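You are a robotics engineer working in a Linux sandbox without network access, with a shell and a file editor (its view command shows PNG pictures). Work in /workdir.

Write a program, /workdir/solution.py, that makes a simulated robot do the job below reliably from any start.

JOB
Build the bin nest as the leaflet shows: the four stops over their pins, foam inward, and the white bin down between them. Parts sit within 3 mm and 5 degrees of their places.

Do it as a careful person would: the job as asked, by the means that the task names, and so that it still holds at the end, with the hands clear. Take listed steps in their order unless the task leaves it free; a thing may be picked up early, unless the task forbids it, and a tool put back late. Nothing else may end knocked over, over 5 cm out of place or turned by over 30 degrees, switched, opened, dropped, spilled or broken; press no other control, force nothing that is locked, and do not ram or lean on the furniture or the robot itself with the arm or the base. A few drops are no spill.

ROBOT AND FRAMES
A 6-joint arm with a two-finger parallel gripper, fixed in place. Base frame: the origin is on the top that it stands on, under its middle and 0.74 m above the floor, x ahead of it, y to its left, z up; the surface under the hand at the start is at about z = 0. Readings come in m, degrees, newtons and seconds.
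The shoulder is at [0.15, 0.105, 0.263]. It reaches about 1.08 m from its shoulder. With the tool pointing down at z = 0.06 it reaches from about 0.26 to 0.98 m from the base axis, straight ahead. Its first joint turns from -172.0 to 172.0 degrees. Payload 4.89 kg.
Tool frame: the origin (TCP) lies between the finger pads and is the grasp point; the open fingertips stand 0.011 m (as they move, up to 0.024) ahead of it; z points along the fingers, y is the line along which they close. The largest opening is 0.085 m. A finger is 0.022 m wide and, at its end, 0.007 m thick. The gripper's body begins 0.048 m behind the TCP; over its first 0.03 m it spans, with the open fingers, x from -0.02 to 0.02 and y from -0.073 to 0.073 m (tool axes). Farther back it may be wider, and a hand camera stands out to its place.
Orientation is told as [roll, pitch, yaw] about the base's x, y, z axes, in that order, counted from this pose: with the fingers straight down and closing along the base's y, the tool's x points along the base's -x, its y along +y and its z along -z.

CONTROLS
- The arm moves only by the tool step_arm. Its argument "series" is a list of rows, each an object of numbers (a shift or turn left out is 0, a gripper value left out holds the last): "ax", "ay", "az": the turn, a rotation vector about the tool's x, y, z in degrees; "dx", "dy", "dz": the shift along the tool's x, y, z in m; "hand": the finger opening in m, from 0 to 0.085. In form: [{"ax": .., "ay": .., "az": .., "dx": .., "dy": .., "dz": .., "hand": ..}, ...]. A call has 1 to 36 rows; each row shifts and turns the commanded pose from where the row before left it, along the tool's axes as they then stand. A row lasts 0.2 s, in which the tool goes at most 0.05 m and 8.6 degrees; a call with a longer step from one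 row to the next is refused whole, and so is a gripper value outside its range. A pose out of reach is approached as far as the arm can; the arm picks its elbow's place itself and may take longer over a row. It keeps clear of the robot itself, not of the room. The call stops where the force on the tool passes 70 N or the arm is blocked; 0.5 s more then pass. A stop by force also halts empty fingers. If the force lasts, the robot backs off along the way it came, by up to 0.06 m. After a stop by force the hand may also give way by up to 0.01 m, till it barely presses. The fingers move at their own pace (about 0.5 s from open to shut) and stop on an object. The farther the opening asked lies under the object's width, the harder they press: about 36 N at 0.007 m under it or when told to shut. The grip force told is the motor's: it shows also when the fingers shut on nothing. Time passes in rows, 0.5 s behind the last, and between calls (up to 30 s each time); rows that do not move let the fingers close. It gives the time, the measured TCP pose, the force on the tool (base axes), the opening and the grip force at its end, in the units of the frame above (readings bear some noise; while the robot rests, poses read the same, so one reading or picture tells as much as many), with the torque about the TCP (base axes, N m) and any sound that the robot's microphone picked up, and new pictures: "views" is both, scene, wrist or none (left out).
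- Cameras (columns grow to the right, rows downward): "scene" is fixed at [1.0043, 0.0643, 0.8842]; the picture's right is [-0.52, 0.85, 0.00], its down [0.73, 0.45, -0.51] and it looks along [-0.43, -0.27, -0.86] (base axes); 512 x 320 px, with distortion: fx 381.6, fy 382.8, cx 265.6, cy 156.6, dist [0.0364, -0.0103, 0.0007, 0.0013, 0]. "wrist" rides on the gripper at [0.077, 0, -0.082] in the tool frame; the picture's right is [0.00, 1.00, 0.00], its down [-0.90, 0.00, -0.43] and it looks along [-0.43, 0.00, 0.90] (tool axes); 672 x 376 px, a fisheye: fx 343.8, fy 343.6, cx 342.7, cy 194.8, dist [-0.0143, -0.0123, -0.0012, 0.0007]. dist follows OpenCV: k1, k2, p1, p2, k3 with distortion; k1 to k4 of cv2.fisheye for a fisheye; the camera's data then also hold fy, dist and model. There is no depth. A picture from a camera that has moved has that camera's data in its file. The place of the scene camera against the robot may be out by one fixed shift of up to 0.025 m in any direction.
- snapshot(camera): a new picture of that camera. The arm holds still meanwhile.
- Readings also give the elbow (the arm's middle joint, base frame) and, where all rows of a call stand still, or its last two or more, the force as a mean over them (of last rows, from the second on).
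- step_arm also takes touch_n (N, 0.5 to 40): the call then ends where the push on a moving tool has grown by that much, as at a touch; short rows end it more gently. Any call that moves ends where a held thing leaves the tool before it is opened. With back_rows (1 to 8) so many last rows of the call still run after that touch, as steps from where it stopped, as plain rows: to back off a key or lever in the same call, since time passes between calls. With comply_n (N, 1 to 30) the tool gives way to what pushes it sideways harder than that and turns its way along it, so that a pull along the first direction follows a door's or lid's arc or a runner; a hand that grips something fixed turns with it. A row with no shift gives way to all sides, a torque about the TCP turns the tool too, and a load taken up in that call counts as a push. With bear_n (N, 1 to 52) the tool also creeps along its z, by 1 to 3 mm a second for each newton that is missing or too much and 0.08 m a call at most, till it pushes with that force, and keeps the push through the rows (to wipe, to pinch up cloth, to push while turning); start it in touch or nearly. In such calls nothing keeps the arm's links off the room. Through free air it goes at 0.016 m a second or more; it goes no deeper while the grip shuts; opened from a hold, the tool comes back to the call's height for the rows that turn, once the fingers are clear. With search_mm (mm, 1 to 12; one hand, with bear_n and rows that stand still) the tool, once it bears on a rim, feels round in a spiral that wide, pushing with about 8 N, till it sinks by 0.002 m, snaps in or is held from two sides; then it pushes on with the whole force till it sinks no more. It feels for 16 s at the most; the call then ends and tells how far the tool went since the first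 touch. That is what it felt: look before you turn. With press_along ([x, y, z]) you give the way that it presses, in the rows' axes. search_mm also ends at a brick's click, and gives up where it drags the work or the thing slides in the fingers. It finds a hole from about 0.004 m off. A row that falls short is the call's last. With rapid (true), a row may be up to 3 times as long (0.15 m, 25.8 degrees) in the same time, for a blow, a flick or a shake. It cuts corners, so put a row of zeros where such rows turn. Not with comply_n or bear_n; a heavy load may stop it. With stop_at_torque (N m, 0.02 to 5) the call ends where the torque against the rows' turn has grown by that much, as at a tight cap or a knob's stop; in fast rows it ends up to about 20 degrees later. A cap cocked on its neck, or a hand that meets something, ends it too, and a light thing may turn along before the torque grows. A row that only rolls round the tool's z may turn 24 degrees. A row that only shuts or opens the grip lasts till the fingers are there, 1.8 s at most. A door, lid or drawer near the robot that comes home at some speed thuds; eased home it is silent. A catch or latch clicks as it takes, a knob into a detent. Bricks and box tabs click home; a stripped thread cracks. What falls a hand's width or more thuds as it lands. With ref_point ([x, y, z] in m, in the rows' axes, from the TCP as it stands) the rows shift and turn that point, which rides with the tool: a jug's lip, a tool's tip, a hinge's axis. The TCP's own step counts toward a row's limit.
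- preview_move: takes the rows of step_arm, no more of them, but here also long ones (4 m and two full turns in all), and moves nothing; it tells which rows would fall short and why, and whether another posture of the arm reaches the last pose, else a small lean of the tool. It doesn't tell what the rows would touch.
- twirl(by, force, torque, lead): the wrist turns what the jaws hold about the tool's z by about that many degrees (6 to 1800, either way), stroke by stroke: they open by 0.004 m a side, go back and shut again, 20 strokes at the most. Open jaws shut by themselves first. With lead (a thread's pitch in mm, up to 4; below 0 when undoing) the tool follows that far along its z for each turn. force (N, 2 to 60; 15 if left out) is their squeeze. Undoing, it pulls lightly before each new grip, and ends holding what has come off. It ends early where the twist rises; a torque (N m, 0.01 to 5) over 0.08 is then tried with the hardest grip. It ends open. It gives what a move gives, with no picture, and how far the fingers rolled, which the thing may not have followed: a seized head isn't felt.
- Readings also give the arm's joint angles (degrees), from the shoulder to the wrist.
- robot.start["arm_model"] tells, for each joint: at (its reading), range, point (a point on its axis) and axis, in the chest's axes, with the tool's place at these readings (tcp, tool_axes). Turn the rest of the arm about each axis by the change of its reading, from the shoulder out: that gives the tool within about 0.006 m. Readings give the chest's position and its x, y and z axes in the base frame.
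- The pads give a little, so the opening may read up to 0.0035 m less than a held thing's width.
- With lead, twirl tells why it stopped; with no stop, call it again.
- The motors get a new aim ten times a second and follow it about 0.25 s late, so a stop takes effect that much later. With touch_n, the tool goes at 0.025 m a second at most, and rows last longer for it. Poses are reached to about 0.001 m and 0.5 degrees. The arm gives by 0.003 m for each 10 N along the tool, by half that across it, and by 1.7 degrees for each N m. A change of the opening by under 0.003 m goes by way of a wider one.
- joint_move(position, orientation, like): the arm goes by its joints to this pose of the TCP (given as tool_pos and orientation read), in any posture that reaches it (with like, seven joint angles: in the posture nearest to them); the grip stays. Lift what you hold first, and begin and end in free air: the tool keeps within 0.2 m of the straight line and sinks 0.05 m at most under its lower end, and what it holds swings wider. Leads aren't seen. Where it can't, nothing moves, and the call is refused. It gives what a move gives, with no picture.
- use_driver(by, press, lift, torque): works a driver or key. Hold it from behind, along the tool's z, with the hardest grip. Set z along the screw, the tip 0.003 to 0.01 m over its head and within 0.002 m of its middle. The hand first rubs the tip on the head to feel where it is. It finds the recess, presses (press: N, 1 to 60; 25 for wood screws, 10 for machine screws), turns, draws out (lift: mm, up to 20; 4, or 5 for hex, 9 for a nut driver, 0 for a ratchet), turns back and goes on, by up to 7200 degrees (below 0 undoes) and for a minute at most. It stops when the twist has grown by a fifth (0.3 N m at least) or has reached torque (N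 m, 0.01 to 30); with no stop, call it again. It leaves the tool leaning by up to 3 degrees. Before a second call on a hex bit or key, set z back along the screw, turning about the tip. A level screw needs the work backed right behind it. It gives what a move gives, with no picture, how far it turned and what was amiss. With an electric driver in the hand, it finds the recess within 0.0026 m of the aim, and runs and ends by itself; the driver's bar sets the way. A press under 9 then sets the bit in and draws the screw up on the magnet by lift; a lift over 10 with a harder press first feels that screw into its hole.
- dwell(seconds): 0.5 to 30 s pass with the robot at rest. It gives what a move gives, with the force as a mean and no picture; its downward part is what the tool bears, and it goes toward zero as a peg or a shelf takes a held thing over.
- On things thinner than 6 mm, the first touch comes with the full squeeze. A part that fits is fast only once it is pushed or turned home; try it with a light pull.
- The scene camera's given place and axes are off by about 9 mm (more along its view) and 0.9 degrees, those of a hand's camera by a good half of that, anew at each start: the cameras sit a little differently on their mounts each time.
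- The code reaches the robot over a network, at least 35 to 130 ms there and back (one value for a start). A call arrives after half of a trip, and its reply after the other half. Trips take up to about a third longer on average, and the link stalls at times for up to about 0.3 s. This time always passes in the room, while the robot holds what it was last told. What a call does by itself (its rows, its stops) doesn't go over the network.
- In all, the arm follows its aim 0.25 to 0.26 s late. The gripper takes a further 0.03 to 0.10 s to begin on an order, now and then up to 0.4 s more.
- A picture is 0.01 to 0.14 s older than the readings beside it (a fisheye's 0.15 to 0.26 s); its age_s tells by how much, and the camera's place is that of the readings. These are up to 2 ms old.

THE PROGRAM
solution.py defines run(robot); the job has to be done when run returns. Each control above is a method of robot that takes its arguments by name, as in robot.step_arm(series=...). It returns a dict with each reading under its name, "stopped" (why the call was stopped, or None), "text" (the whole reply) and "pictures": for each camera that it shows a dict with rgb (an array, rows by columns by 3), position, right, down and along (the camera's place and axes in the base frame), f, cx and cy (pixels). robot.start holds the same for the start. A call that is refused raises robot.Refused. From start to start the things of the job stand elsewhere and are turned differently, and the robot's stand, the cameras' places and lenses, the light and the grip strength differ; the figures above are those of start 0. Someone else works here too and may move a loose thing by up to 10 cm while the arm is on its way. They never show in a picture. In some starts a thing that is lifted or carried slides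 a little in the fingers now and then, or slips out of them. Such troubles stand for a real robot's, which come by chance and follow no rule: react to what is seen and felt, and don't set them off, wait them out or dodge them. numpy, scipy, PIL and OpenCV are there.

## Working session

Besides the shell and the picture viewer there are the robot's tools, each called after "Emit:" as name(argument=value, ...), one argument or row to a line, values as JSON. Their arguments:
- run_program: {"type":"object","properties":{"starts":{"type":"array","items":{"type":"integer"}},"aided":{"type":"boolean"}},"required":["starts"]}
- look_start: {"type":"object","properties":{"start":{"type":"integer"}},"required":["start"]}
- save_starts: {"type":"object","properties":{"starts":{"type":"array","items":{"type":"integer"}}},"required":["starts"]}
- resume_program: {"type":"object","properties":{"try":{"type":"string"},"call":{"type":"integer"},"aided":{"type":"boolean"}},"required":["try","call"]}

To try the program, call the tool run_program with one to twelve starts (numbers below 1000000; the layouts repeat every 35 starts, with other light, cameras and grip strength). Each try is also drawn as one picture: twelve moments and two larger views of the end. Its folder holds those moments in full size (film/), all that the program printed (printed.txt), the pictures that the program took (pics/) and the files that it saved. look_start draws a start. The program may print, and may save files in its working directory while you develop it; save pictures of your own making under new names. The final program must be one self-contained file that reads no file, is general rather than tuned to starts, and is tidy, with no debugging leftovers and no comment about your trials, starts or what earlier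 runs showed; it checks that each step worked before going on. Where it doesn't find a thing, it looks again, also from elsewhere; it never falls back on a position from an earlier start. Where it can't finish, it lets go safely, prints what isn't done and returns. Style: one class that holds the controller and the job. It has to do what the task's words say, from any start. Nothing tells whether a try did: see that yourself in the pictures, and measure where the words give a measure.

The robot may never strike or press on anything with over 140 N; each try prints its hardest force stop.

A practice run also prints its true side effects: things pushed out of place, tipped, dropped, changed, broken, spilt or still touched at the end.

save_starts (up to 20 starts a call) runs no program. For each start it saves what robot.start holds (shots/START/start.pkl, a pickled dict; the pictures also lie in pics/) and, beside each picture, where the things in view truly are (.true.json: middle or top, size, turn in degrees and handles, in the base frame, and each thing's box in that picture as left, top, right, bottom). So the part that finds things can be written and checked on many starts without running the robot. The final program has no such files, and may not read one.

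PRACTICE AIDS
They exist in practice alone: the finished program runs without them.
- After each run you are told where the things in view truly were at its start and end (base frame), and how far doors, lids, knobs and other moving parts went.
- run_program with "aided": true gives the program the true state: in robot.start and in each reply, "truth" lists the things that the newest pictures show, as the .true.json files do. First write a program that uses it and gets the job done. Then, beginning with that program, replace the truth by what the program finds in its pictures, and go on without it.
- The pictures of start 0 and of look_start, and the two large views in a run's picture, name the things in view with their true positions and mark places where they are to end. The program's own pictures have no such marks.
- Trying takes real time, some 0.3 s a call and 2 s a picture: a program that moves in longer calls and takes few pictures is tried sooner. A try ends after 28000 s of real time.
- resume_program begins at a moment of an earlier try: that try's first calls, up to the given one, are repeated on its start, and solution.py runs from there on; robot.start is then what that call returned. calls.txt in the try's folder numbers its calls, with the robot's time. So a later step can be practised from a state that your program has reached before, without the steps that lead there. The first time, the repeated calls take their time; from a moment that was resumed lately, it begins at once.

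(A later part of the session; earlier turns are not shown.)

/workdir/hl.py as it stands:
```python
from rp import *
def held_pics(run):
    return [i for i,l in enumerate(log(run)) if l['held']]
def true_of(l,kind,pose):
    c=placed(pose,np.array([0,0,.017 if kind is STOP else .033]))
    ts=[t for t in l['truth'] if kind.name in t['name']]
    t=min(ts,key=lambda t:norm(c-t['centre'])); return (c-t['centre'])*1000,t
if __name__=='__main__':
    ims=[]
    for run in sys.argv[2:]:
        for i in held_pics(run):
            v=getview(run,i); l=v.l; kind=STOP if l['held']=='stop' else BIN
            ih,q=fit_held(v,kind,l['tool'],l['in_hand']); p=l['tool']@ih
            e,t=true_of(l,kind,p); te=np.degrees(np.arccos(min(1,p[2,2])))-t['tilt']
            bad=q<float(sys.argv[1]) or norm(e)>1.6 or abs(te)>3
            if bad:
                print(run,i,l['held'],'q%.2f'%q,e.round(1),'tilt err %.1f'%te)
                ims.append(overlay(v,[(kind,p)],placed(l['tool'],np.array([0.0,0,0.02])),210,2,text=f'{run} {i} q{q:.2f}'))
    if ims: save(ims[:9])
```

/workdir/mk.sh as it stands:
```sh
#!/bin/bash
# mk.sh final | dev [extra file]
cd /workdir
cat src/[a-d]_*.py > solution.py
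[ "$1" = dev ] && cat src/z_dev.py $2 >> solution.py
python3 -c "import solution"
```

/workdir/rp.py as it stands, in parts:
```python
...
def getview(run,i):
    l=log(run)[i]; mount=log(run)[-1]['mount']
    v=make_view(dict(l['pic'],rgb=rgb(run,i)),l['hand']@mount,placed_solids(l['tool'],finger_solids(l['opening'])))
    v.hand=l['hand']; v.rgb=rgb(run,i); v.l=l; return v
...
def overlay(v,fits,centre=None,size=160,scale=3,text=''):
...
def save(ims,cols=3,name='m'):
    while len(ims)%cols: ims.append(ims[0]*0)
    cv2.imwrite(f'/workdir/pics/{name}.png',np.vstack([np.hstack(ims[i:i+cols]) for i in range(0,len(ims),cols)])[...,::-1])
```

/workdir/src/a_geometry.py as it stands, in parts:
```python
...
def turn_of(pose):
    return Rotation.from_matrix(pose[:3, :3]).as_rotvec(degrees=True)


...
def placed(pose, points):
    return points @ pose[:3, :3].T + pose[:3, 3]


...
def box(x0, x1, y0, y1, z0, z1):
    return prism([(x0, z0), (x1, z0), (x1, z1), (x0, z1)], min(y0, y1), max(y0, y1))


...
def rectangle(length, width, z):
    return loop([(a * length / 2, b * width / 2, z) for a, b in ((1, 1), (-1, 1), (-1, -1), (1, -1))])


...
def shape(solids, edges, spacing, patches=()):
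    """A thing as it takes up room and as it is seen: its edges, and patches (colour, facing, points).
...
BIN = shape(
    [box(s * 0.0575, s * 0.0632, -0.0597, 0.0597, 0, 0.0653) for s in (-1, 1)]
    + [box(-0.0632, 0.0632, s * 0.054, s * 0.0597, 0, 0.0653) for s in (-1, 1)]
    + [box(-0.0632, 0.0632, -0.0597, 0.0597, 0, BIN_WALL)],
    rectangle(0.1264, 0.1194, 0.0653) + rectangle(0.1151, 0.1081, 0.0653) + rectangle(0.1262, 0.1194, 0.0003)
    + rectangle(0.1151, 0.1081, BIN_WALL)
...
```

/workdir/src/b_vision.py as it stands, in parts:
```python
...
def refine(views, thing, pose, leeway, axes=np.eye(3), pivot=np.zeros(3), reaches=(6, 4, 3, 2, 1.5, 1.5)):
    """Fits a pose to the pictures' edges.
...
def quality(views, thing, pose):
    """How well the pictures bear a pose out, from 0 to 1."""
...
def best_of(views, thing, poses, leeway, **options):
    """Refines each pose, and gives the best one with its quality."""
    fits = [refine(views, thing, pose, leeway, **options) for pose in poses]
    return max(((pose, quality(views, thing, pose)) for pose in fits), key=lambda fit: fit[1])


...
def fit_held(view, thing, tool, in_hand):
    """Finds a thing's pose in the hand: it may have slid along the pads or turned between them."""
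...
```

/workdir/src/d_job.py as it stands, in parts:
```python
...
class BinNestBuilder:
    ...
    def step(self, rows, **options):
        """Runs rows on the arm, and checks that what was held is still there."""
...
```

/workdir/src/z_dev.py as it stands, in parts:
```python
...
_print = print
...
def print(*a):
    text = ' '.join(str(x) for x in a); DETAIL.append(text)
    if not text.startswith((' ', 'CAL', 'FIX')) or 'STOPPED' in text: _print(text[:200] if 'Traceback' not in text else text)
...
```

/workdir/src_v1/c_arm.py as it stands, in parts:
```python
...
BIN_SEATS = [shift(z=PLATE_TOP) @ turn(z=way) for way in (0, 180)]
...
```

Emit:
run_program(
  starts=[7,8,9,10,11,12,13,14,15,16],
  aided=true,
)

```text
start 7: the program ran to its end; ended at 278 s after 142 calls; force stops 0; side effects: none; picture: runs/012_start7/film.png
truly, at the start (base frame, m): padded stop middle [0.774, -0.115, 0.017], turned 105.0 degrees; padded stop middle [0.734, -0.295, 0.017], turned -90.0 degrees; padded stop middle [0.787, -0.384, 0.017], turned 52.0 degrees; padded stop middle [0.36, -0.145, 0.017], turned -41.0 degrees; empty parts bin middle [0.237, -0.342, 0.033], turned 159.0 degrees
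truly, at the end (base frame, m): padded stop middle [0.457, -0.29, 0.029], turned 180.0 degrees; padded stop middle [0.55, -0.38, 0.029], turned -90.0 degrees; padded stop middle [0.55, -0.201, 0.029], turned 90.0 degrees; padded stop middle [0.643, -0.29, 0.029], turned 0.0 degrees; empty parts bin middle [0.551, -0.291, 0.045], turned 180.0 degrees; nest plate middle [0.55, -0.29, 0.012], turned -180.0 degrees; leaflet middle [0.629, -0.597, 0.133], turned 176.0 degrees
Setback: the fingers did not close on the stop.
Setback: the stop is not where it was.
The bin nest is built.
END calls 142 pics 31 t=278 cpu 32

start 8: the program ran to its end; ended at 256 s after 129 calls; force stops 0; side effects: none; picture: runs/012_start8/film.png
truly, at the start (base frame, m): padded stop middle [0.771, -0.216, 0.017], turned -148.0 degrees; padded stop middle [0.882, -0.241, 0.017], turned -64.0 degrees; padded stop middle [0.735, -0.391, 0.017], turned 110.0 degrees; padded stop middle [0.348, -0.167, 0.017], turned -30.0 degrees; empty parts bin middle [0.248, -0.355, 0.033], turned -160.0 degrees; leaflet middle [0.463, -0.614, 0.133], turned -176.0 degrees; nest plate middle [0.55, -0.29, 0.012], turned -180.0 degrees
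truly, at the end (base frame, m): padded stop middle [0.457, -0.29, 0.029], turned 180.0 degrees; padded stop middle [0.55, -0.379, 0.029], turned -90.0 degrees; padded stop middle [0.55, -0.2, 0.029], turned 90.0 degrees; padded stop middle [0.643, -0.29, 0.029], turned 0.0 degrees; empty parts bin middle [0.55, -0.289, 0.045], turned 180.0 degrees; nest plate middle [0.55, -0.29, 0.012], turned -180.0 degrees; leaflet middle [0.463, -0.614, 0.133], turned -176.0 degrees
The bin nest is built.
END calls 129 pics 27 t=256 cpu 29

start 9: the program ran to its end; ended at 219 s after 110 calls; force stops 0; side effects: none; picture: runs/012_start9/film.png
truly, at the start (base frame, m): padded stop middle [0.636, -0.097, 0.017], turned -137.0 degrees; padded stop middle [0.749, -0.236, 0.017], turned 22.0 degrees; padded stop middle [0.784, -0.33, 0.017], turned 145.0 degrees; padded stop middle [0.42, -0.105, 0.017], turned 0.0 degrees; empty parts bin middle [0.3, -0.364, 0.033], turned 177.0 degrees; nest plate middle [0.55, -0.29, 0.012], turned 180.0 degrees; leaflet middle [0.6, -0.556, 0.133], turned 177.0 degrees
truly, at the end (base frame, m): padded stop middle [0.55, -0.38, 0.029], turned -91.0 degrees; padded stop middle [0.643, -0.29, 0.029], turned -1.0 degrees; padded stop middle [0.457, -0.29, 0.029], turned -179.0 degrees; padded stop middle [0.55, -0.201, 0.029], turned 90.0 degrees; empty parts bin middle [0.551, -0.291, 0.045], turned 179.0 degrees; nest plate middle [0.55, -0.29, 0.012], turned 180.0 degrees; leaflet middle [0.6, -0.556, 0.133], turned 177.0 degrees
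The bin nest is built.
END calls 110 pics 27 t=219 cpu 33

start 10: the program ran to its end; ended at 262 s after 136 calls; force stops 0; side effects: none; picture: runs/012_start10/film.png
truly, at the start (base frame, m): padded stop middle [0.768, -0.15, 0.017], turned -127.0 degrees; padded stop middle [0.896, -0.316, 0.017], turned -69.0 degrees; padded stop middle [0.783, -0.338, 0.017], turned 108.0 degrees; padded stop middle [0.35, -0.198, 0.017], turned 1.0 degrees; empty parts bin middle [0.307, -0.388, 0.033], turned -172.0 degrees; leaflet middle [0.585, -0.595, 0.133], turned -173.0 degrees; nest plate middle [0.55, -0.29, 0.012], turned -180.0 degrees
truly, at the end (base frame, m): padded stop middle [0.457, -0.29, 0.029], turned -180.0 degrees; padded stop middle [0.55, -0.38, 0.029], turned -90.0 degrees; padded stop middle [0.644, -0.29, 0.029], turned 0.0 degrees; padded stop middle [0.55, -0.2, 0.029], turned 90.0 degrees; empty parts bin middle [0.551, -0.29, 0.045], turned 180.0 degrees; nest plate middle [0.55, -0.29, 0.012], turned -180.0 degrees; leaflet middle [0.585, -0.595, 0.133], turned -173.0 degrees
The bin nest is built.
END calls 136 pics 27 t=262 cpu 35

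start 11: the program ran to its end; ended at 290 s after 146 calls; force stops 0; side effects: none; picture: runs/012_start11/film.png
truly, at the start (base frame, m): padded stop middle [0.083, 0.638, 0.017], turned -104.0 degrees; padded stop middle [0.118, 0.8, 0.017], turned 33.0 degrees; padded stop middle [0.373, 0.797, 0.017], turned 139.0 degrees; padded stop middle [0.221, 0.287, 0.017], turned 102.0 degrees; empty parts bin middle [0.394, 0.25, 0.033], turned -63.0 degrees; leaflet middle [0.593, 0.635, 0.133], turned -96.0 degrees; nest plate middle [0.29, 0.55, 0.012], turned -90.0 degrees
truly, at the end (base frame, m): padded stop middle [0.2, 0.55, 0.029], turned 180.0 degrees; padded stop middle [0.379, 0.55, 0.029], turned 0.0 degrees; padded stop middle [0.29, 0.643, 0.029], turned 90.0 degrees; padded stop middle [0.29, 0.457, 0.029], turned -90.0 degrees; empty parts bin middle [0.289, 0.551, 0.045], turned -90.0 degrees; nest plate middle [0.29, 0.55, 0.012], turned -90.0 degrees; leaflet middle [0.593, 0.635, 0.133], turned -96.0 degrees
Setback: the fingers did not close on the stop.
Setback: the stop is not where it was.
The bin nest is built.
END calls 146 pics 31 t=290 cpu 30

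start 12: the program ran to its end; ended at 394 s after 190 calls; force stops 0; side effects: none; picture: runs/012_start12/film.png
truly, at the start (base frame, m): padded stop middle [0.734, -0.092, 0.017], turned -133.0 degrees; padded stop middle [0.809, -0.197, 0.017], turned 52.0 degrees; padded stop middle [0.744, -0.282, 0.017], turned -147.0 degrees; padded stop middle [0.433, -0.119, 0.017], turned -11.0 degrees; empty parts bin middle [0.289, -0.357, 0.033], turned -140.0 degrees
truly, at the end (base frame, m): padded stop middle [0.55, -0.2, 0.029], turned 90.0 degrees; padded stop middle [0.55, -0.38, 0.029], turned -90.0 degrees; padded stop middle [0.457, -0.29, 0.029], turned -180.0 degrees; padded stop middle [0.643, -0.29, 0.029], turned 0.0 degrees; empty parts bin middle [0.55, -0.29, 0.045], turned -180.0 degrees; nest plate middle [0.55, -0.29, 0.012], turned 180.0 degrees; leaflet middle [0.562, -0.622, 0.133], turned 179.0 degrees
   STOPPED 62 stopped in row 16: the held thing left the tool; the commanded pose is now the measured one [0.1, 0.1, 0.4]
Setback: the stop slipped out of the fingers.
   STOPPED 124 stopped in row 22: the held thing left the tool; the commanded pose is now the measured one [0.9, -0.2, -0.3]
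Setback: the stop slipped out of the fingers.
Setback: the stop is not where it was.
The bin nest is built.
END calls 190 pics 44 t=394 cpu 72

start 13: the program ran to its end; ended at 271 s after 142 calls; force stops 0; side effects: none; picture: runs/012_start13/film.png
truly, at the start (base frame, m): padded stop middle [0.65, -0.099, 0.017], turned -144.0 degrees; padded stop middle [0.926, -0.225, 0.017], turned -77.0 degrees; padded stop middle [0.822, -0.305, 0.017], turned -179.0 degrees; padded stop middle [0.358, -0.151, 0.017], turned 7.0 degrees; empty parts bin middle [0.311, -0.338, 0.033], turned -164.0 degrees
truly, at the end (base frame, m): padded stop middle [0.55, -0.379, 0.029], turned -90.0 degrees; padded stop middle [0.644, -0.29, 0.029], turned 0.0 degrees; padded stop middle [0.457, -0.29, 0.029], turned 180.0 degrees; padded stop middle [0.55, -0.2, 0.029], turned 90.0 degrees; empty parts bin middle [0.551, -0.29, 0.045], turned -180.0 degrees; nest plate middle [0.55, -0.29, 0.012], turned -180.0 degrees; leaflet middle [0.648, -0.606, 0.133], turned -178.0 degrees
Setback: the fingers did not close on the stop.
Setback: the stop is not where it was.
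The bin nest is built.
END calls 142 pics 32 t=272 cpu 38

start 14: the program ran to its end; ended at 248 s after 132 calls; force stops 0; side effects: none; picture: runs/012_start14/film.png
truly, at the start (base frame, m): padded stop middle [0.182, 0.738, 0.017], turned -62.0 degrees; padded stop middle [0.165, 0.874, 0.017], turned -65.0 degrees; padded stop middle [0.301, 0.816, 0.017], turned -143.0 degrees; padded stop middle [0.224, 0.253, 0.017], turned -118.0 degrees; empty parts bin middle [0.345, 0.268, 0.033], turned -80.0 degrees; nest plate middle [0.29, 0.55, 0.012], turned -90.0 degrees; leaflet middle [0.557, 0.458, 0.133], turned -86.0 degrees
truly, at the end (base frame, m): padded stop middle [0.29, 0.457, 0.029], turned -90.0 degrees; padded stop middle [0.289, 0.643, 0.029], turned 90.0 degrees; padded stop middle [0.2, 0.55, 0.029], turned -180.0 degrees; padded stop middle [0.379, 0.551, 0.029], turned 0.0 degrees; empty parts bin middle [0.29, 0.551, 0.045], turned -90.0 degrees; nest plate middle [0.29, 0.55, 0.012], turned -90.0 degrees; leaflet middle [0.557, 0.458, 0.133], turned -86.0 degrees
The bin nest is built.
END calls 132 pics 28 t=248 cpu 30

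start 15: the program ran to its end; ended at 263 s after 130 calls; force stops 0; side effects: none; picture: runs/012_start15/film.png
truly, at the start (base frame, m): padded stop middle [0.245, 0.747, 0.017], turned -80.0 degrees; padded stop middle [0.256, 0.882, 0.017], turned 1.0 degrees; padded stop middle [0.388, 0.787, 0.017], turned 27.0 degrees; padded stop middle [0.117, 0.337, 0.017], turned -31.0 degrees; empty parts bin middle [0.334, 0.234, 0.033], turned -132.0 degrees; nest plate middle [0.29, 0.55, 0.012], turned -90.0 degrees; leaflet middle [0.567, 0.479, 0.133], turned -94.0 degrees
truly, at the end (base frame, m): padded stop middle [0.29, 0.643, 0.029], turned 90.0 degrees; padded stop middle [0.2, 0.55, 0.029], turned 180.0 degrees; padded stop middle [0.379, 0.55, 0.029], turned 0.0 degrees; padded stop middle [0.29, 0.456, 0.029], turned -90.0 degrees; empty parts bin middle [0.288, 0.549, 0.045], turned -90.0 degrees; nest plate middle [0.29, 0.55, 0.012], turned -90.0 degrees; leaflet middle [0.567, 0.479, 0.133], turned -94.0 degrees
The bin nest is built.
END calls 130 pics 29 t=263 cpu 40

start 16: the program ran to its end; ended at 244 s after 126 calls; force stops 0; side effects: none; picture: runs/012_start16/film.png
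truly, at the start (base frame, m): padded stop middle [0.77, -0.106, 0.017], turned 43.0 degrees; padded stop middle [0.833, -0.233, 0.017], turned 107.0 degrees; padded stop middle [0.78, -0.32, 0.017], turned 141.0 degrees; padded stop middle [0.347, -0.202, 0.017], turned -163.0 degrees; empty parts bin middle [0.302, -0.392, 0.033], turned 1.0 degrees; nest plate middle [0.55, -0.29, 0.012], turned 180.0 degrees
truly, at the end (base frame, m): padded stop middle [0.55, -0.38, 0.029], turned -90.0 degrees; padded stop middle [0.55, -0.2, 0.029], turned 90.0 degrees; padded stop middle [0.643, -0.29, 0.029], turned 0.0 degrees; padded stop middle [0.457, -0.29, 0.029], turned 180.0 degrees; empty parts bin middle [0.551, -0.289, 0.045], turned 0.0 degrees; nest plate middle [0.55, -0.29, 0.012], turned -180.0 degrees; leaflet middle [0.646, -0.56, 0.133], turned 175.0 degrees
Setback: the stop is not where it was.
The bin nest is built.
END calls 126 pics 28 t=244 cpu 35
```

```bash
cd /workdir && for s in 7 11 13; do grep -v "rej\|SEATED\|plate n1" runs/012_start$s/detail.txt | grep -B5 -A8 "did not close" | cut -c1-150; echo; done; for r in runs/012_*; do echo $r; tail -22 $r/detail.txt | grep "held q\|settle\|TOUCH\|add bin" | tail -5 | cut -c1-140; done
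```

```text
  plan cost 6 grip 0 w0.0284 back 0.0115 open 0.054 tool (0.7815 -0.3914 0.0271 yaw 51.7 tilt 0.4) roll 90 -> (0.6434 -0.2897 0.0120 yaw 0.0 tilt 0.0)
 pic 7 call 19 t=57 tool (0.7820 -0.3924 0.0987 yaw 51.9 tilt 0.3)
    add stop pic 7 q0.76 d0.19 upright (0.7878 -0.3835 0.0007 yaw 51.8 tilt 1.6)  ERR 0.5 0.2 0.7 yaw -0.2 (true tilt 1)
    add stop pic 7 q0.79 d0.21 upright (0.7340 -0.2955 0.0004 yaw -89.8 tilt 0.9)  ERR -0.0 -0.2 0.4 yaw 0.2 (true tilt 1)
  plan cost 7 grip 0 w0.0284 back 0.0115 open 0.054 tool (0.7811 -0.3919 0.0274 yaw 51.8 tilt 1.6) roll 90 -> (0.6434 -0.2897 0.0120 yaw 0.0 tilt 0.0)
Setback: the fingers did not close on the stop.
 pic 8 call 28 t=72 tool (0.5131 -0.3119 0.1724 yaw 30.0 tilt 19.9)
    add stop pic 8 q0.74 d0.39 upright (0.7935 -0.4395 0.0003 yaw 44.1 tilt 0.9)  ERR -0.8 0.4 0.3 yaw 0.1 (true tilt 1)
  plan cost 10 grip 0 w0.0284 back 0.0115 open 0.054 tool (0.3523 -0.1388 0.0271 yaw -40.8 tilt 0.7) roll 171 -> (0.6434 -0.2897 0.0120 yaw 0.0 tilt 0
 pic 9 call 31 t=79 tool (0.3514 -0.1390 0.0975 yaw -40.5 tilt 0.8)
    add stop pic 9 q0.70 d0.19 upright (0.3601 -0.1458 0.0005 yaw -41.1 tilt 1.1)  ERR -0.2 -0.6 0.5 yaw -0.1 (true tilt 1)
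  plan cost 8 grip 0 w0.0284 back 0.0115 open 0.054 tool (0.3521 -0.1390 0.0273 yaw -41.1 tilt 1.1) roll 171 -> (0.6434 -0.2897 0.0120 yaw 0.0 tilt 0.
  grasped call 36 opening 0.0293
 pic 10 call 37 t=87 tool (0.3521 -0.1389 0.0445 yaw -40.9 tilt 1.5)

 pic 10 call 46 t=98 tool (0.3319 0.5405 0.1711 yaw 164.9 tilt 19.8)
  plan cost 11 grip 0 w0.0284 back 0.0115 open 0.054 tool (0.2227 0.2769 0.0272 yaw 101.6 tilt 1.2) roll 112 -> (0.2897 0.4567 0.0120 yaw -90.0 tilt 0
 pic 11 call 49 t=107 tool (0.2220 0.2765 0.0951 yaw 101.6 tilt 1.4)
    add stop pic 11 q0.75 d0.19 upright (0.2203 0.2875 0.0006 yaw 102.3 tilt 1.2)  ERR -0.6 0.1 0.6 yaw 0.3 (true tilt 1)
  plan cost 9 grip 0 w0.0284 back 0.0115 open 0.054 tool (0.2225 0.2772 0.0274 yaw 102.3 tilt 1.2) roll 112 -> (0.2897 0.4567 0.0120 yaw -90.0 tilt 0.
Setback: the fingers did not close on the stop.
 pic 12 call 58 t=123 tool (0.3104 0.5119 0.1709 yaw 119.7 tilt 20.1)
 pic 13 call 60 t=128 tool (0.2265 0.2703 0.1369 yaw 90.1 tilt 0.3)
    add bin pic 13 q0.71 d0.30 upright (0.3944 0.2501 0.0005 yaw 117.1 tilt 0.3)  ERR 0.2 -0.0 0.5 yaw 0.1 (true tilt 0)
    add stop pic 13 q0.79 d0.22 upright (0.2466 0.3382 0.0003 yaw 107.7 tilt 0.9)  ERR -0.2 0.0 0.3 yaw -0.3 (true tilt 1)
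Setback: the stop is not where it was.
  plan cost 8 grip 0 w0.0284 back 0.0115 open 0.054 tool (0.2499 0.3284 0.0271 yaw 107.7 tilt 0.9) roll 111 -> (0.2897 0.4567 0.0120 yaw -90.0 tilt 0.
 pic 14 call 63 t=134 tool (0.2494 0.3279 0.0971 yaw 107.9 tilt 0.8)
    add stop pic 14 q0.74 d0.19 upright (0.2465 0.3383 0.0005 yaw 107.7 tilt 1.2)  ERR -0.4 -0.0 0.5 yaw -0.3 (true tilt 1)

    add stop pic 19 q0.71 d0.22 upright (0.9261 -0.2253 0.0003 yaw -77.2 tilt 0.9)  ERR 0.1 -0.0 0.3 yaw -0.2 (true tilt 1)
  plan cost 15 grip 0 w0.0284 back 0.0115 open 0.054 tool (0.9238 -0.2151 0.0271 yaw -77.2 tilt 0.9) roll -125 -> (0.6432 -0.2896 0.0120 yaw 0.1 tilt 
 pic 20 call 87 t=160 tool (0.9240 -0.2150 0.0960 yaw -77.3 tilt 1.0)
    add stop pic 20 q0.78 d0.18 upright (0.9261 -0.2255 0.0005 yaw -77.0 tilt 1.3)  ERR -0.0 -0.1 0.5 yaw -0.0 (true tilt 1)
  plan cost 15 grip 0 w0.0284 back 0.0115 open 0.054 tool (0.9237 -0.2152 0.0273 yaw -77.0 tilt 1.3) roll -125 -> (0.6432 -0.2896 0.0120 yaw 0.1 tilt 
Setback: the fingers did not close on the stop.
 pic 21 call 97 t=179 tool (0.5514 -0.2452 0.1712 yaw -90.0 tilt 20.1)
    add bin pic 21 q0.73 d0.36 upright (0.3118 -0.3375 0.0001 yaw 16.2 tilt 0.4)  ERR 0.8 0.3 0.1 yaw 0.2 (true tilt 0)
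    add stop pic 21 q0.75 d0.44 upright (0.8992 -0.2858 0.0002 yaw -94.7 tilt 0.8)  ERR -2.0 0.4 0.2 yaw -1.7 (true tilt 1)
 pic 22 call 99 t=186 tool (0.9218 -0.2093 0.1363 yaw -90.0 tilt 0.1)
    add stop pic 22 q0.72 d0.21 upright (0.9004 -0.2863 0.0002 yaw -92.9 tilt 1.1)  ERR -0.7 0.0 0.2 yaw 0.1 (true tilt 1)
    add stop pic 22 q0.46 d0.39 top (1.2421 -0.1445 0.0339 yaw -153.9 tilt 6.4)  ERR 339.4 140.8 0.0 yaw -60.9 (true tilt 1)
Setback: the stop is not where it was.
  plan cost 14 grip 0 w0.0284 back 0.0115 open 0.054 tool (0.9008 -0.2758 0.0270 yaw -92.9 tilt 1.1) roll -114 -> (0.6432 -0.2896 0.0120 yaw 0.1 tilt 

runs/012_start10
    held q0.63 moved [-0.22  0.81  6.67] turn [-0.6 -0.4 -0.1] ERR 0.3 -0.7 0.7 yaw 0.1 (true tilt 1)
  NOTOUCH call 120 off [-1.8 -0.6  1.1] [0.0, 0.2, -3.2]
  settle 10 calls miss [ 0.37  0.26 -0.65] ang 0.16
  TOUCH call 131 off [ 0.9 -0.8  4.9] [-0.3, 0.6, -2.0]
    add bin pic 26 q0.81 d0.27 upright (0.5515 -0.2908 0.0128 yaw -0.3 tilt 0.3) SEATED ERR 0.4 -0.6 0.8 yaw -0.3 (true tilt 0)
runs/012_start11
    held q0.76 moved [ 0.14 -0.07 -0.  ] turn [-0.1  0.  -0.1] ERR 0.3 -0.2 1.3 yaw 0.0 (true tilt 0)
  NOTOUCH call 137 off [ 0.4 -0.6  1.1] [0.0, 0.5, -2.7]
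  settle 3 calls miss [ 0.05  0.36 -0.4 ] ang 0.06
  TOUCH call 141 off [-0.3  1.   5.4] [0.1, -0.3, -2.4]
    add bin pic 30 q0.77 d0.26 upright (0.2891 0.5513 0.0127 yaw 89.9 tilt 0.3) SEATED ERR 0.3 0.2 0.7 yaw -0.1 (true tilt 0)
runs/012_start12
    held q0.66 moved [ 0.01 -0.13  0.  ] turn [0.1 0.  0.1] ERR 0.1 -0.6 1.1 yaw 0.2 (true tilt 0)
  NOTOUCH call 182 off [-0.4 -0.6 -0.2] [0.6, -0.2, -2.8]
  settle 2 calls miss [ 0.09 -0.14  0.64] ang 0.57
  TOUCH call 185 off [-0.4  0.3  5.7] [-0.1, 0.3, -2.5]
    add bin pic 43 q0.74 d0.26 upright (0.5497 -0.2894 0.0127 yaw 0.1 tilt 0.3) SEATED ERR -0.2 0.5 0.7 yaw 0.1 (true tilt 0)
runs/012_start13
    held q0.70 moved [-0.08  0.26 -0.32] turn [-0.2 -0.1 -0.1] ERR -0.2 -0.1 0.8 yaw 0.3 (true tilt 0)
  NOTOUCH call 134 off [ 1.   0.9 -0.1] [0.4, -1.0, -3.0]
  settle 2 calls miss [-0.3  -0.16 -0.72] ang 0.35
  NOTOUCH call 137 off [ 1.8 -0.9  4.3] [1.6, -1.0, 2.7]
    add bin pic 31 q0.82 d0.26 upright (0.5508 -0.2902 0.0126 yaw 0.2 tilt 0.4) SEATED ERR -0.0 -0.1 0.6 yaw 0.2 (true tilt 0)
runs/012_start14
    held q0.70 moved [-0.    0.09  0.3 ] turn [-0.  0. -0.] ERR 0.1 -0.8 -0.0 yaw 0.2 (true tilt 0)
  NOTOUCH call 126 off [-0.3 -0.4  0.1] [0.4, 0.3, -3.6]
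  settle 0 calls miss [-0.13  0.21 -0.04] ang 0.44
  NOTOUCH call 127 off [0.1 0.6 3.9] [-2.3, -2.2, 5.2]
    add bin pic 27 q0.80 d0.26 upright (0.2898 0.5507 0.0124 yaw 90.1 tilt 0.6) SEATED ERR -0.4 -0.6 0.4 yaw 0.1 (true tilt 0)
runs/012_start15
    held q0.65 moved [0.01 0.17 0.25] turn [-0.2  0.  -0. ] ERR 0.0 0.4 -0.6 yaw 0.0 (true tilt 1)
  NOTOUCH call 120 off [ 0.4 -1.2 -0.5] [0.2, -0.7, -2.8]
  settle 4 calls miss [-0.14 -0.32 -0.08] ang 0.06
  NOTOUCH call 125 off [-0.8 -1.1  2.8] [1.1, -1.0, 3.4]
    add bin pic 28 q0.83 d0.26 upright (0.2884 0.5484 0.0126 yaw 89.9 tilt 0.3) SEATED ERR 0.3 -0.5 0.6 yaw -0.1 (true tilt 0)
runs/012_start16
    held q0.64 moved [0.04 0.05 0.2 ] turn [-0.  -0.  -0.1] ERR -0.8 -0.5 0.1 yaw -0.0 (true tilt 1)
  NOTOUCH call 113 off [-0.4  0.  -0. ] [-0.8, 0.5, -2.9]
  settle 7 calls miss [-0.35 -0.05 -1.11] ang 0.25
  NOTOUCH call 121 off [0.2 0.7 2.6] [-2.0, 1.2, 4.8]
    add bin pic 27 q0.74 d0.27 upright (0.5498 -0.2899 0.0124 yaw -0.2 tilt 0.6) SEATED ERR -1.0 -0.6 0.4 yaw -0.2 (true tilt 0)
runs/012_start7
    held q0.62 moved [ 0.36  0.27 -4.03] turn [ 0.1 -0.2  0. ] ERR 0.1 1.1 4.5 yaw -0.3 (true tilt 0)
  NOTOUCH call 126 off [-0.6  0.1 -0.8] [-0.3, -0.1, -2.5]
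  settle 10 calls miss [-0.88 -0.62 -0.06] ang 0.38
  TOUCH call 137 off [0.6 0.2 8.6] [0.2, 0.6, -2.2]
    add bin pic 30 q0.76 d0.26 upright (0.5512 -0.2901 0.0126 yaw 179.9 tilt 0.2) SEATED ERR 0.1 0.8 0.6 yaw -0.1 (true tilt 0)
runs/012_start8
    held q0.60 moved [ 0.19  0.02 -0.04] turn [-0.   0.1 -0.2] ERR -0.2 -0.2 0.1 yaw 0.4 (true tilt 0)
  NOTOUCH call 121 off [ 0.4 -0.9 -0.1] [0.4, 0.4, -3.1]
  settle 2 calls miss [ 0.13 -0.04 -0.1 ] ang 0.39
  NOTOUCH call 124 off [0.4 1.  4.1] [-0.5, 2.0, 4.9]
    add bin pic 26 q0.76 d0.27 upright (0.5503 -0.2889 0.0122 yaw 0.1 tilt 0.2) SEATED ERR 0.2 0.0 0.2 yaw 0.1 (true tilt 0)
runs/012_start9
    held q0.62 moved [-0.14  0.37  0.36] turn [-0.3 -0.  -0.1] ERR -0.6 0.4 -0.6 yaw 0.2 (true tilt 1)
  NOTOUCH call 103 off [-0.   1.   0.3] [0.3, -0.7, -2.7]
  settle 1 calls miss [-0.06  0.06 -0.79] ang 0.25
  NOTOUCH call 105 off [ 0.1 -1.   2.5] [-0.8, 0.7, 4.7]
    add bin pic 26 q0.78 d0.27 upright (0.5509 -0.2913 0.0126 yaw -0.5 tilt 0.5) SEATED ERR -0.1 -0.0 0.6 yaw 0.5 (true tilt 0)
```

```bash
cd /workdir && cat > x_arm.py <<'EOF'
def prelude(b):
    def mv(tag, dx=0, dy=0, dz=0, n=1, **kw):
        t0 = b.tool.copy()
        b.step([dict(dx=dx / n, dy=dy / n, dz=dz / n)] * n, **kw)
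        d = (inv(t0) @ b.tool)
        tot[:] += d[:3, 3] * 1000 - np.array([dx, dy, dz]) * 1000
        _print(tag, 'cmd', np.round([dx * 1000, dy * 1000, dz * 1000], 1), 'got', (d[:3, 3] * 1000).round(2), 'rot', turn_of(d).round(2), 'sum', tot.round(2))
    tot = np.zeros(3)
    mv('down', dz=0.08, n=4)
    for i in range(3): mv('zero')
    for i in range(4): mv('dn4', dz=0.004)
    for i in range(3): mv('dn4t', dz=0.004, touch_n=10)
    for i in range(4): mv('x.3', dx=0.0003)
    for i in range(3): mv('y.3', dy=0.0003)
    for i in range(3): mv('dn30', dz=0.012, n=3, touch_n=10)
    mv('up', dz=-0.04, n=2)
    for i in range(3): mv('x.05', dx=0.00005)
    raise Exception('done')
EOF
./mk.sh dev x_arm.py
```

```text
(no output)
```

Emit:
run_program(
  starts=[15],
  aided=true,
)

```text
start 15: the program ran to its end; ended at 22 s after 25 calls; force stops 0; side effects: none; picture: runs/013_start15/film.png
truly, at the start (base frame, m): padded stop middle [0.245, 0.747, 0.017], turned -80.0 degrees; padded stop middle [0.256, 0.882, 0.017], turned 1.0 degrees; padded stop middle [0.388, 0.787, 0.017], turned 27.0 degrees; padded stop middle [0.117, 0.337, 0.017], turned -31.0 degrees; empty parts bin middle [0.334, 0.234, 0.033], turned -132.0 degrees; nest plate middle [0.29, 0.55, 0.012], turned -90.0 degrees; leaflet middle [0.567, 0.479, 0.133], turned -94.0 degrees
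truly, at the end (base frame, m): padded stop middle [0.245, 0.747, 0.017], turned -80.0 degrees; padded stop middle [0.256, 0.882, 0.017], turned 1.0 degrees; padded stop middle [0.388, 0.787, 0.017], turned 27.0 degrees; padded stop middle [0.117, 0.337, 0.017], turned -31.0 degrees; empty parts bin middle [0.334, 0.234, 0.033], turned -132.0 degrees; nest plate middle [0.29, 0.55, 0.012], turned -90.0 degrees; leaflet middle [0.567, 0.479, 0.133], turned -94.0 degrees
down cmd [ 0.  0. 80.] got [-1.5  0.7 79.8] rot [ 0.   0.1 -0. ] sum [-1.5  0.7 -0.2]
zero cmd [0 0 0] got [ 0.1 -0.1 -0.2] rot [-0.  -0.1  0. ] sum [-1.4  0.6 -0.4]
zero cmd [0 0 0] got [ 0. -0.  0.] rot [0. 0. 0.] sum [-1.4  0.6 -0.4]
zero cmd [0 0 0] got [ 0. -0.  0.] rot [0. 0. 0.] sum [-1.4  0.6 -0.4]
dn4 cmd [0. 0. 4.] got [ 0.8 -0.4  4.9] rot [0. 0. 0.] sum [-0.6  0.2  0.5]
dn4 cmd [0. 0. 4.] got [-0.4 -0.   3.5] rot [0. 0. 0.] sum [-1.   0.2  0. ]
dn4 cmd [0. 0. 4.] got [0.1 0.  3.9] rot [0. 0. 0.] sum [-0.9  0.2 -0.1]
dn4 cmd [0. 0. 4.] got [ 0.  -0.9  3.9] rot [0. 0. 0.] sum [-0.9 -0.7 -0.2]
dn4t cmd [0. 0. 4.] got [1.1 0.7 4.9] rot [0. 0. 0.] sum [0.2 0.  0.7]
dn4t cmd [0. 0. 4.] got [-0.7  0.1  4.1] rot [0. 0. 0.] sum [-0.5  0.1  0.8]
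dn4t cmd [0. 0. 4.] got [ 1.  -0.3  3.7] rot [0. 0. 0.] sum [ 0.5 -0.2  0.5]
x.3 cmd [0.3 0.  0. ] got [0.1 0.2 0.9] rot [0. 0. 0.] sum [0.3 0.  1.4]
x.3 cmd [0.3 0.  0. ] got [ 0.   0.  -0.1] rot [0. 0. 0.] sum [0.  0.  1.3]
x.3 cmd [0.3 0.  0. ] got [ 0.  -0.2 -1.1] rot [0. 0. 0.] sum [-0.3 -0.2  0.2]
x.3 cmd [0.3 0.  0. ] got [ 0.9 -0.4  0.2] rot [0. 0. 0.] sum [ 0.3 -0.6  0.4]
y.3 cmd [0.  0.3 0. ] got [-0.1 -0.   0. ] rot [0. 0. 0.] sum [ 0.2 -0.9  0.4]
y.3 cmd [0.  0.3 0. ] got [-0.5  1.5 -1. ] rot [0. 0. 0.] sum [-0.3  0.3 -0.6]
y.3 cmd [0.  0.3 0. ] got [ 0.1 -0.4  0.3] rot [0. 0. 0.] sum [-0.2 -0.4 -0.3]
dn30 cmd [ 0.  0. 12.] got [ 0.5  0.7 11.8] rot [0. 0. 0.] sum [ 0.3  0.3 -0.5]
dn30 cmd [ 0.  0. 12.] got [-0.7 -0.3 13.4] rot [0. 0. 0.] sum [-0.4  0.   0.9]
dn30 cmd [ 0.  0. 12.] got [ 0.7 -0.1 11.7] rot [0. 0. 0.] sum [ 0.3 -0.1  0.6]
up cmd [  0.   0. -40.] got [ -0.1  -1.  -40.5] rot [-0.1 -0.  -0. ] sum [ 0.2 -1.1  0.1]
x.05 cmd [0. 0. 0.] got [ 0.1 -0.   0.2] rot [0.1 0.  0. ] sum [ 0.25 -1.1   0.3 ]
x.05 cmd [0. 0. 0.] got [ 0. -0.  0.] rot [0. 0. 0.] sum [ 0.2 -1.1  0.3]
x.05 cmd [0. 0. 0.] got [ 0. -0.  0.] rot [0. 0. 0.] sum [ 0.15 -1.1   0.3 ]
Traceback (most recent call last):
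  File "solution.py", line 1352, in run
    globals().get('prelude', lambda b: None)(b)
    ~~~~~~~~~~~~~~~~~~~~~~~~~~~~~~~~~~~~~~~~^^^
  File "solution.py", line 1376, in prelude
    raise Exception('done')
Exception: done

END calls 25 pics 0 t=22 cpu 0
```

```bash
cd /workdir && cat > v5.py <<'EOF'
from hl import *
ims=[]
run='012_start7'
for i in held_pics(run)[-1:]:
    v=getview(run,i); l=v.l; kind=BIN
    ih,q=fit_held(v,kind,l['tool'],l['in_hand']); p=l['tool']@ih
    p0,q0=best_of([v],kind,[l['tool']@l['in_hand']],(0.003, 0.0005, 0.003, 1, 4, 1), axes=l['tool'][:3, :3], pivot=placed(inv(l['in_hand']), np.array([0,0,.01])))
    print(q,true_of(l,kind,p)[0],q0,true_of(l,kind,p0)[0])
    ims+=[overlay(v,[(kind,p)],scale=2,text='%.2f'%q),overlay(v,[(kind,p0)],scale=2,text='%.2f'%q0)]
save(ims,1)
EOF
python3 v5.py
```

```text
0.619383346644487 [0.14002547 1.10502602 4.54200709] 0.5892164440716323 [0.51363779 1.04067473 0.76023451]
```

View /workdir/pics/m.png

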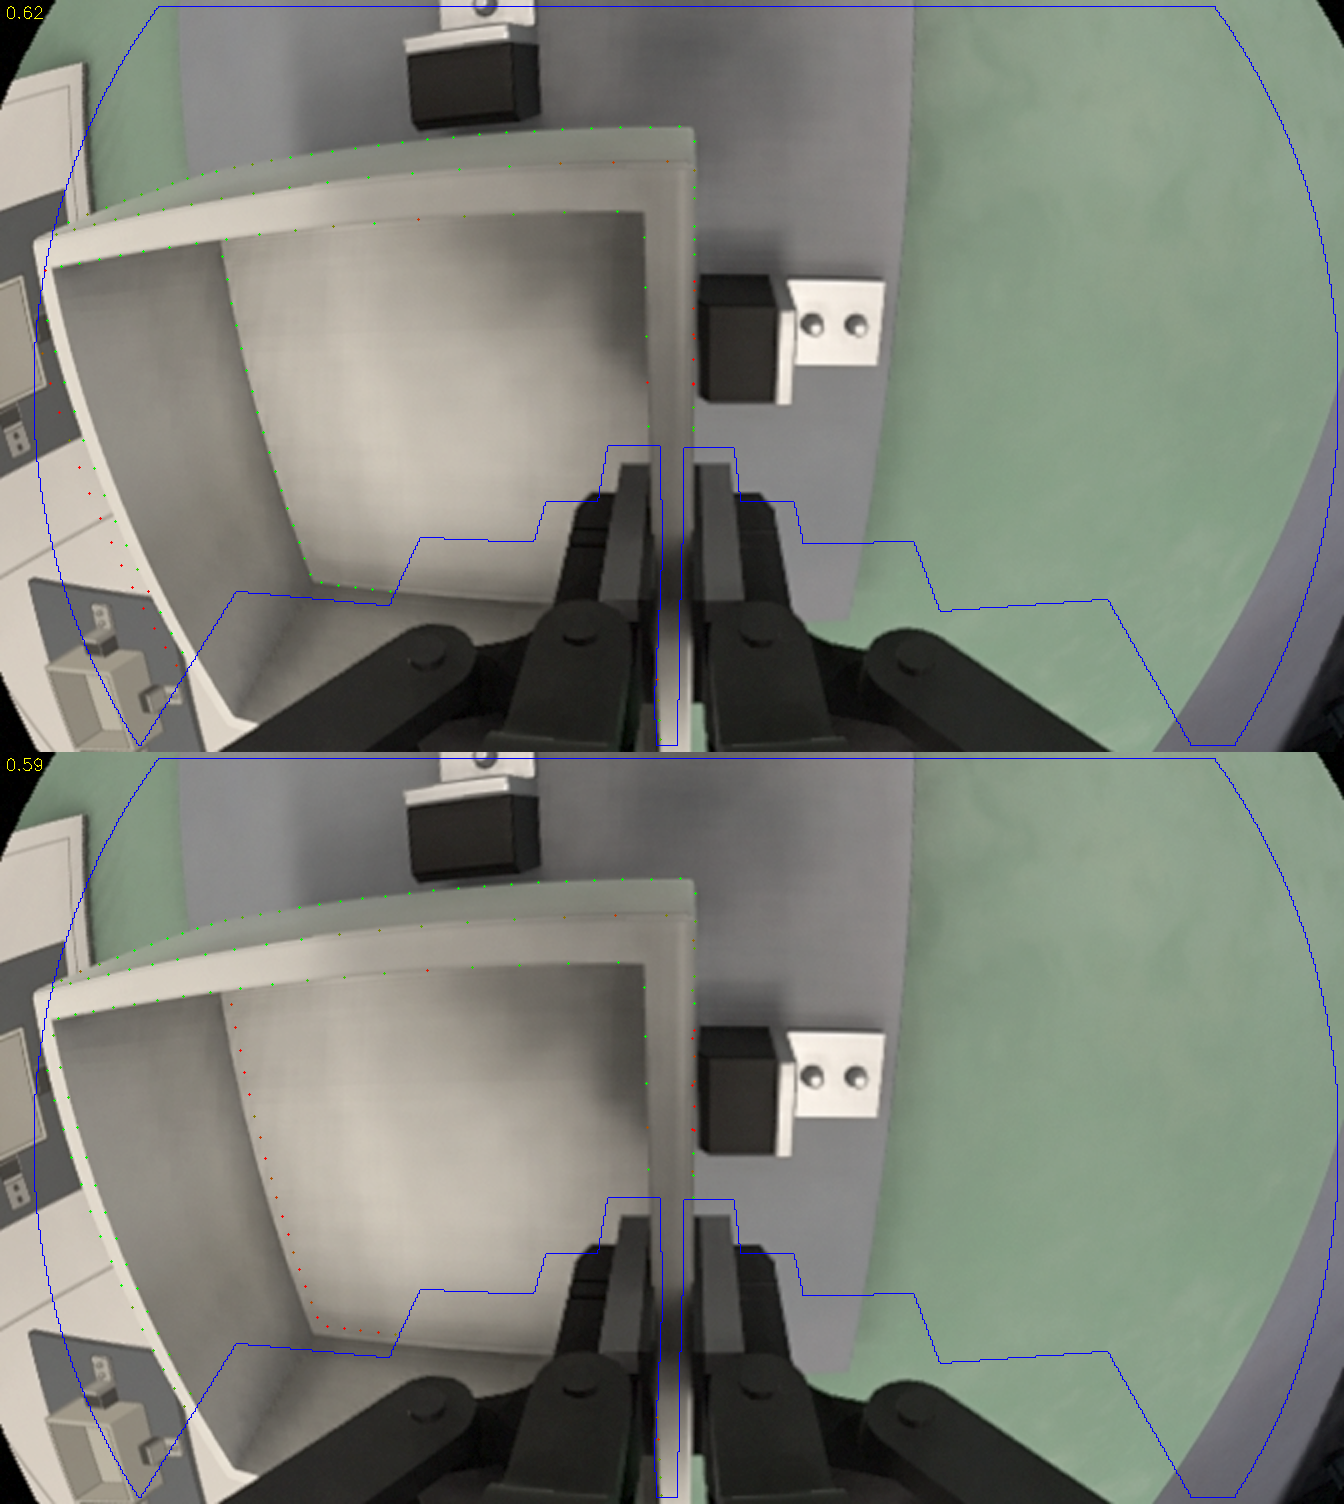

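```bash
cd /workdir && cat > v6.py <<'EOF'
from hl import *
def mk(z): 
    return shape([box(s * 0.0575, s * 0.0632, -0.0597, 0.0597, 0, 0.0653) for s in (-1, 1)]
    + [box(-0.0632, 0.0632, s * 0.054, s * 0.0597, 0, 0.0653) for s in (-1, 1)]
    + [box(-0.0632, 0.0632, -0.0597, 0.0597, 0, z)], rectangle(0.1151, 0.1081, z),0.006)
rim=shape(BIN.solids,rectangle(0.1264, 0.1194, 0.0653) + rectangle(0.1151, 0.1081, 0.0653) + rectangle(0.1262, 0.1194, 0.0003),0.006)
zs=np.arange(0.004,0.0141,0.001); R={'held':[],'seated':[]}
for run in sorted(os.path.basename(r) for r in glob.glob('runs/01[12]_*')):
    i=held_pics(run)[-1]
    v=getview(run,i); l=v.l
    p=refine([v],rim,l['tool']@l['in_hand'],(0.003, 0.0005, 0.003, 1, 4, 1), axes=l['tool'][:3, :3], pivot=placed(inv(l['in_hand']), np.array([0,0,.01])))
    R['held'].append([quality([v],mk(z),p) for z in zs])
    v=getview(run,i+1); p=refine([v],rim,v.l['plate']@BIN_SEATS[0],(0.01,0.01,0,0,0,10))
    R['seated'].append([quality([v],mk(z),p) for z in zs])
print(zs*1000)
for k,r in R.items(): print(k,np.mean(r,0).round(2))
EOF
python3 v6.py
```

```text
[ 4.  5.  6.  7.  8.  9. 10. 11. 12. 13. 14.]
held [0.15 0.23 0.26 0.2  0.2  0.41 0.52 0.27 0.21 0.29 0.23]
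seated [0.22 0.32 0.43 0.55 0.65 0.7  0.69 0.62 0.5  0.38 0.27]
```

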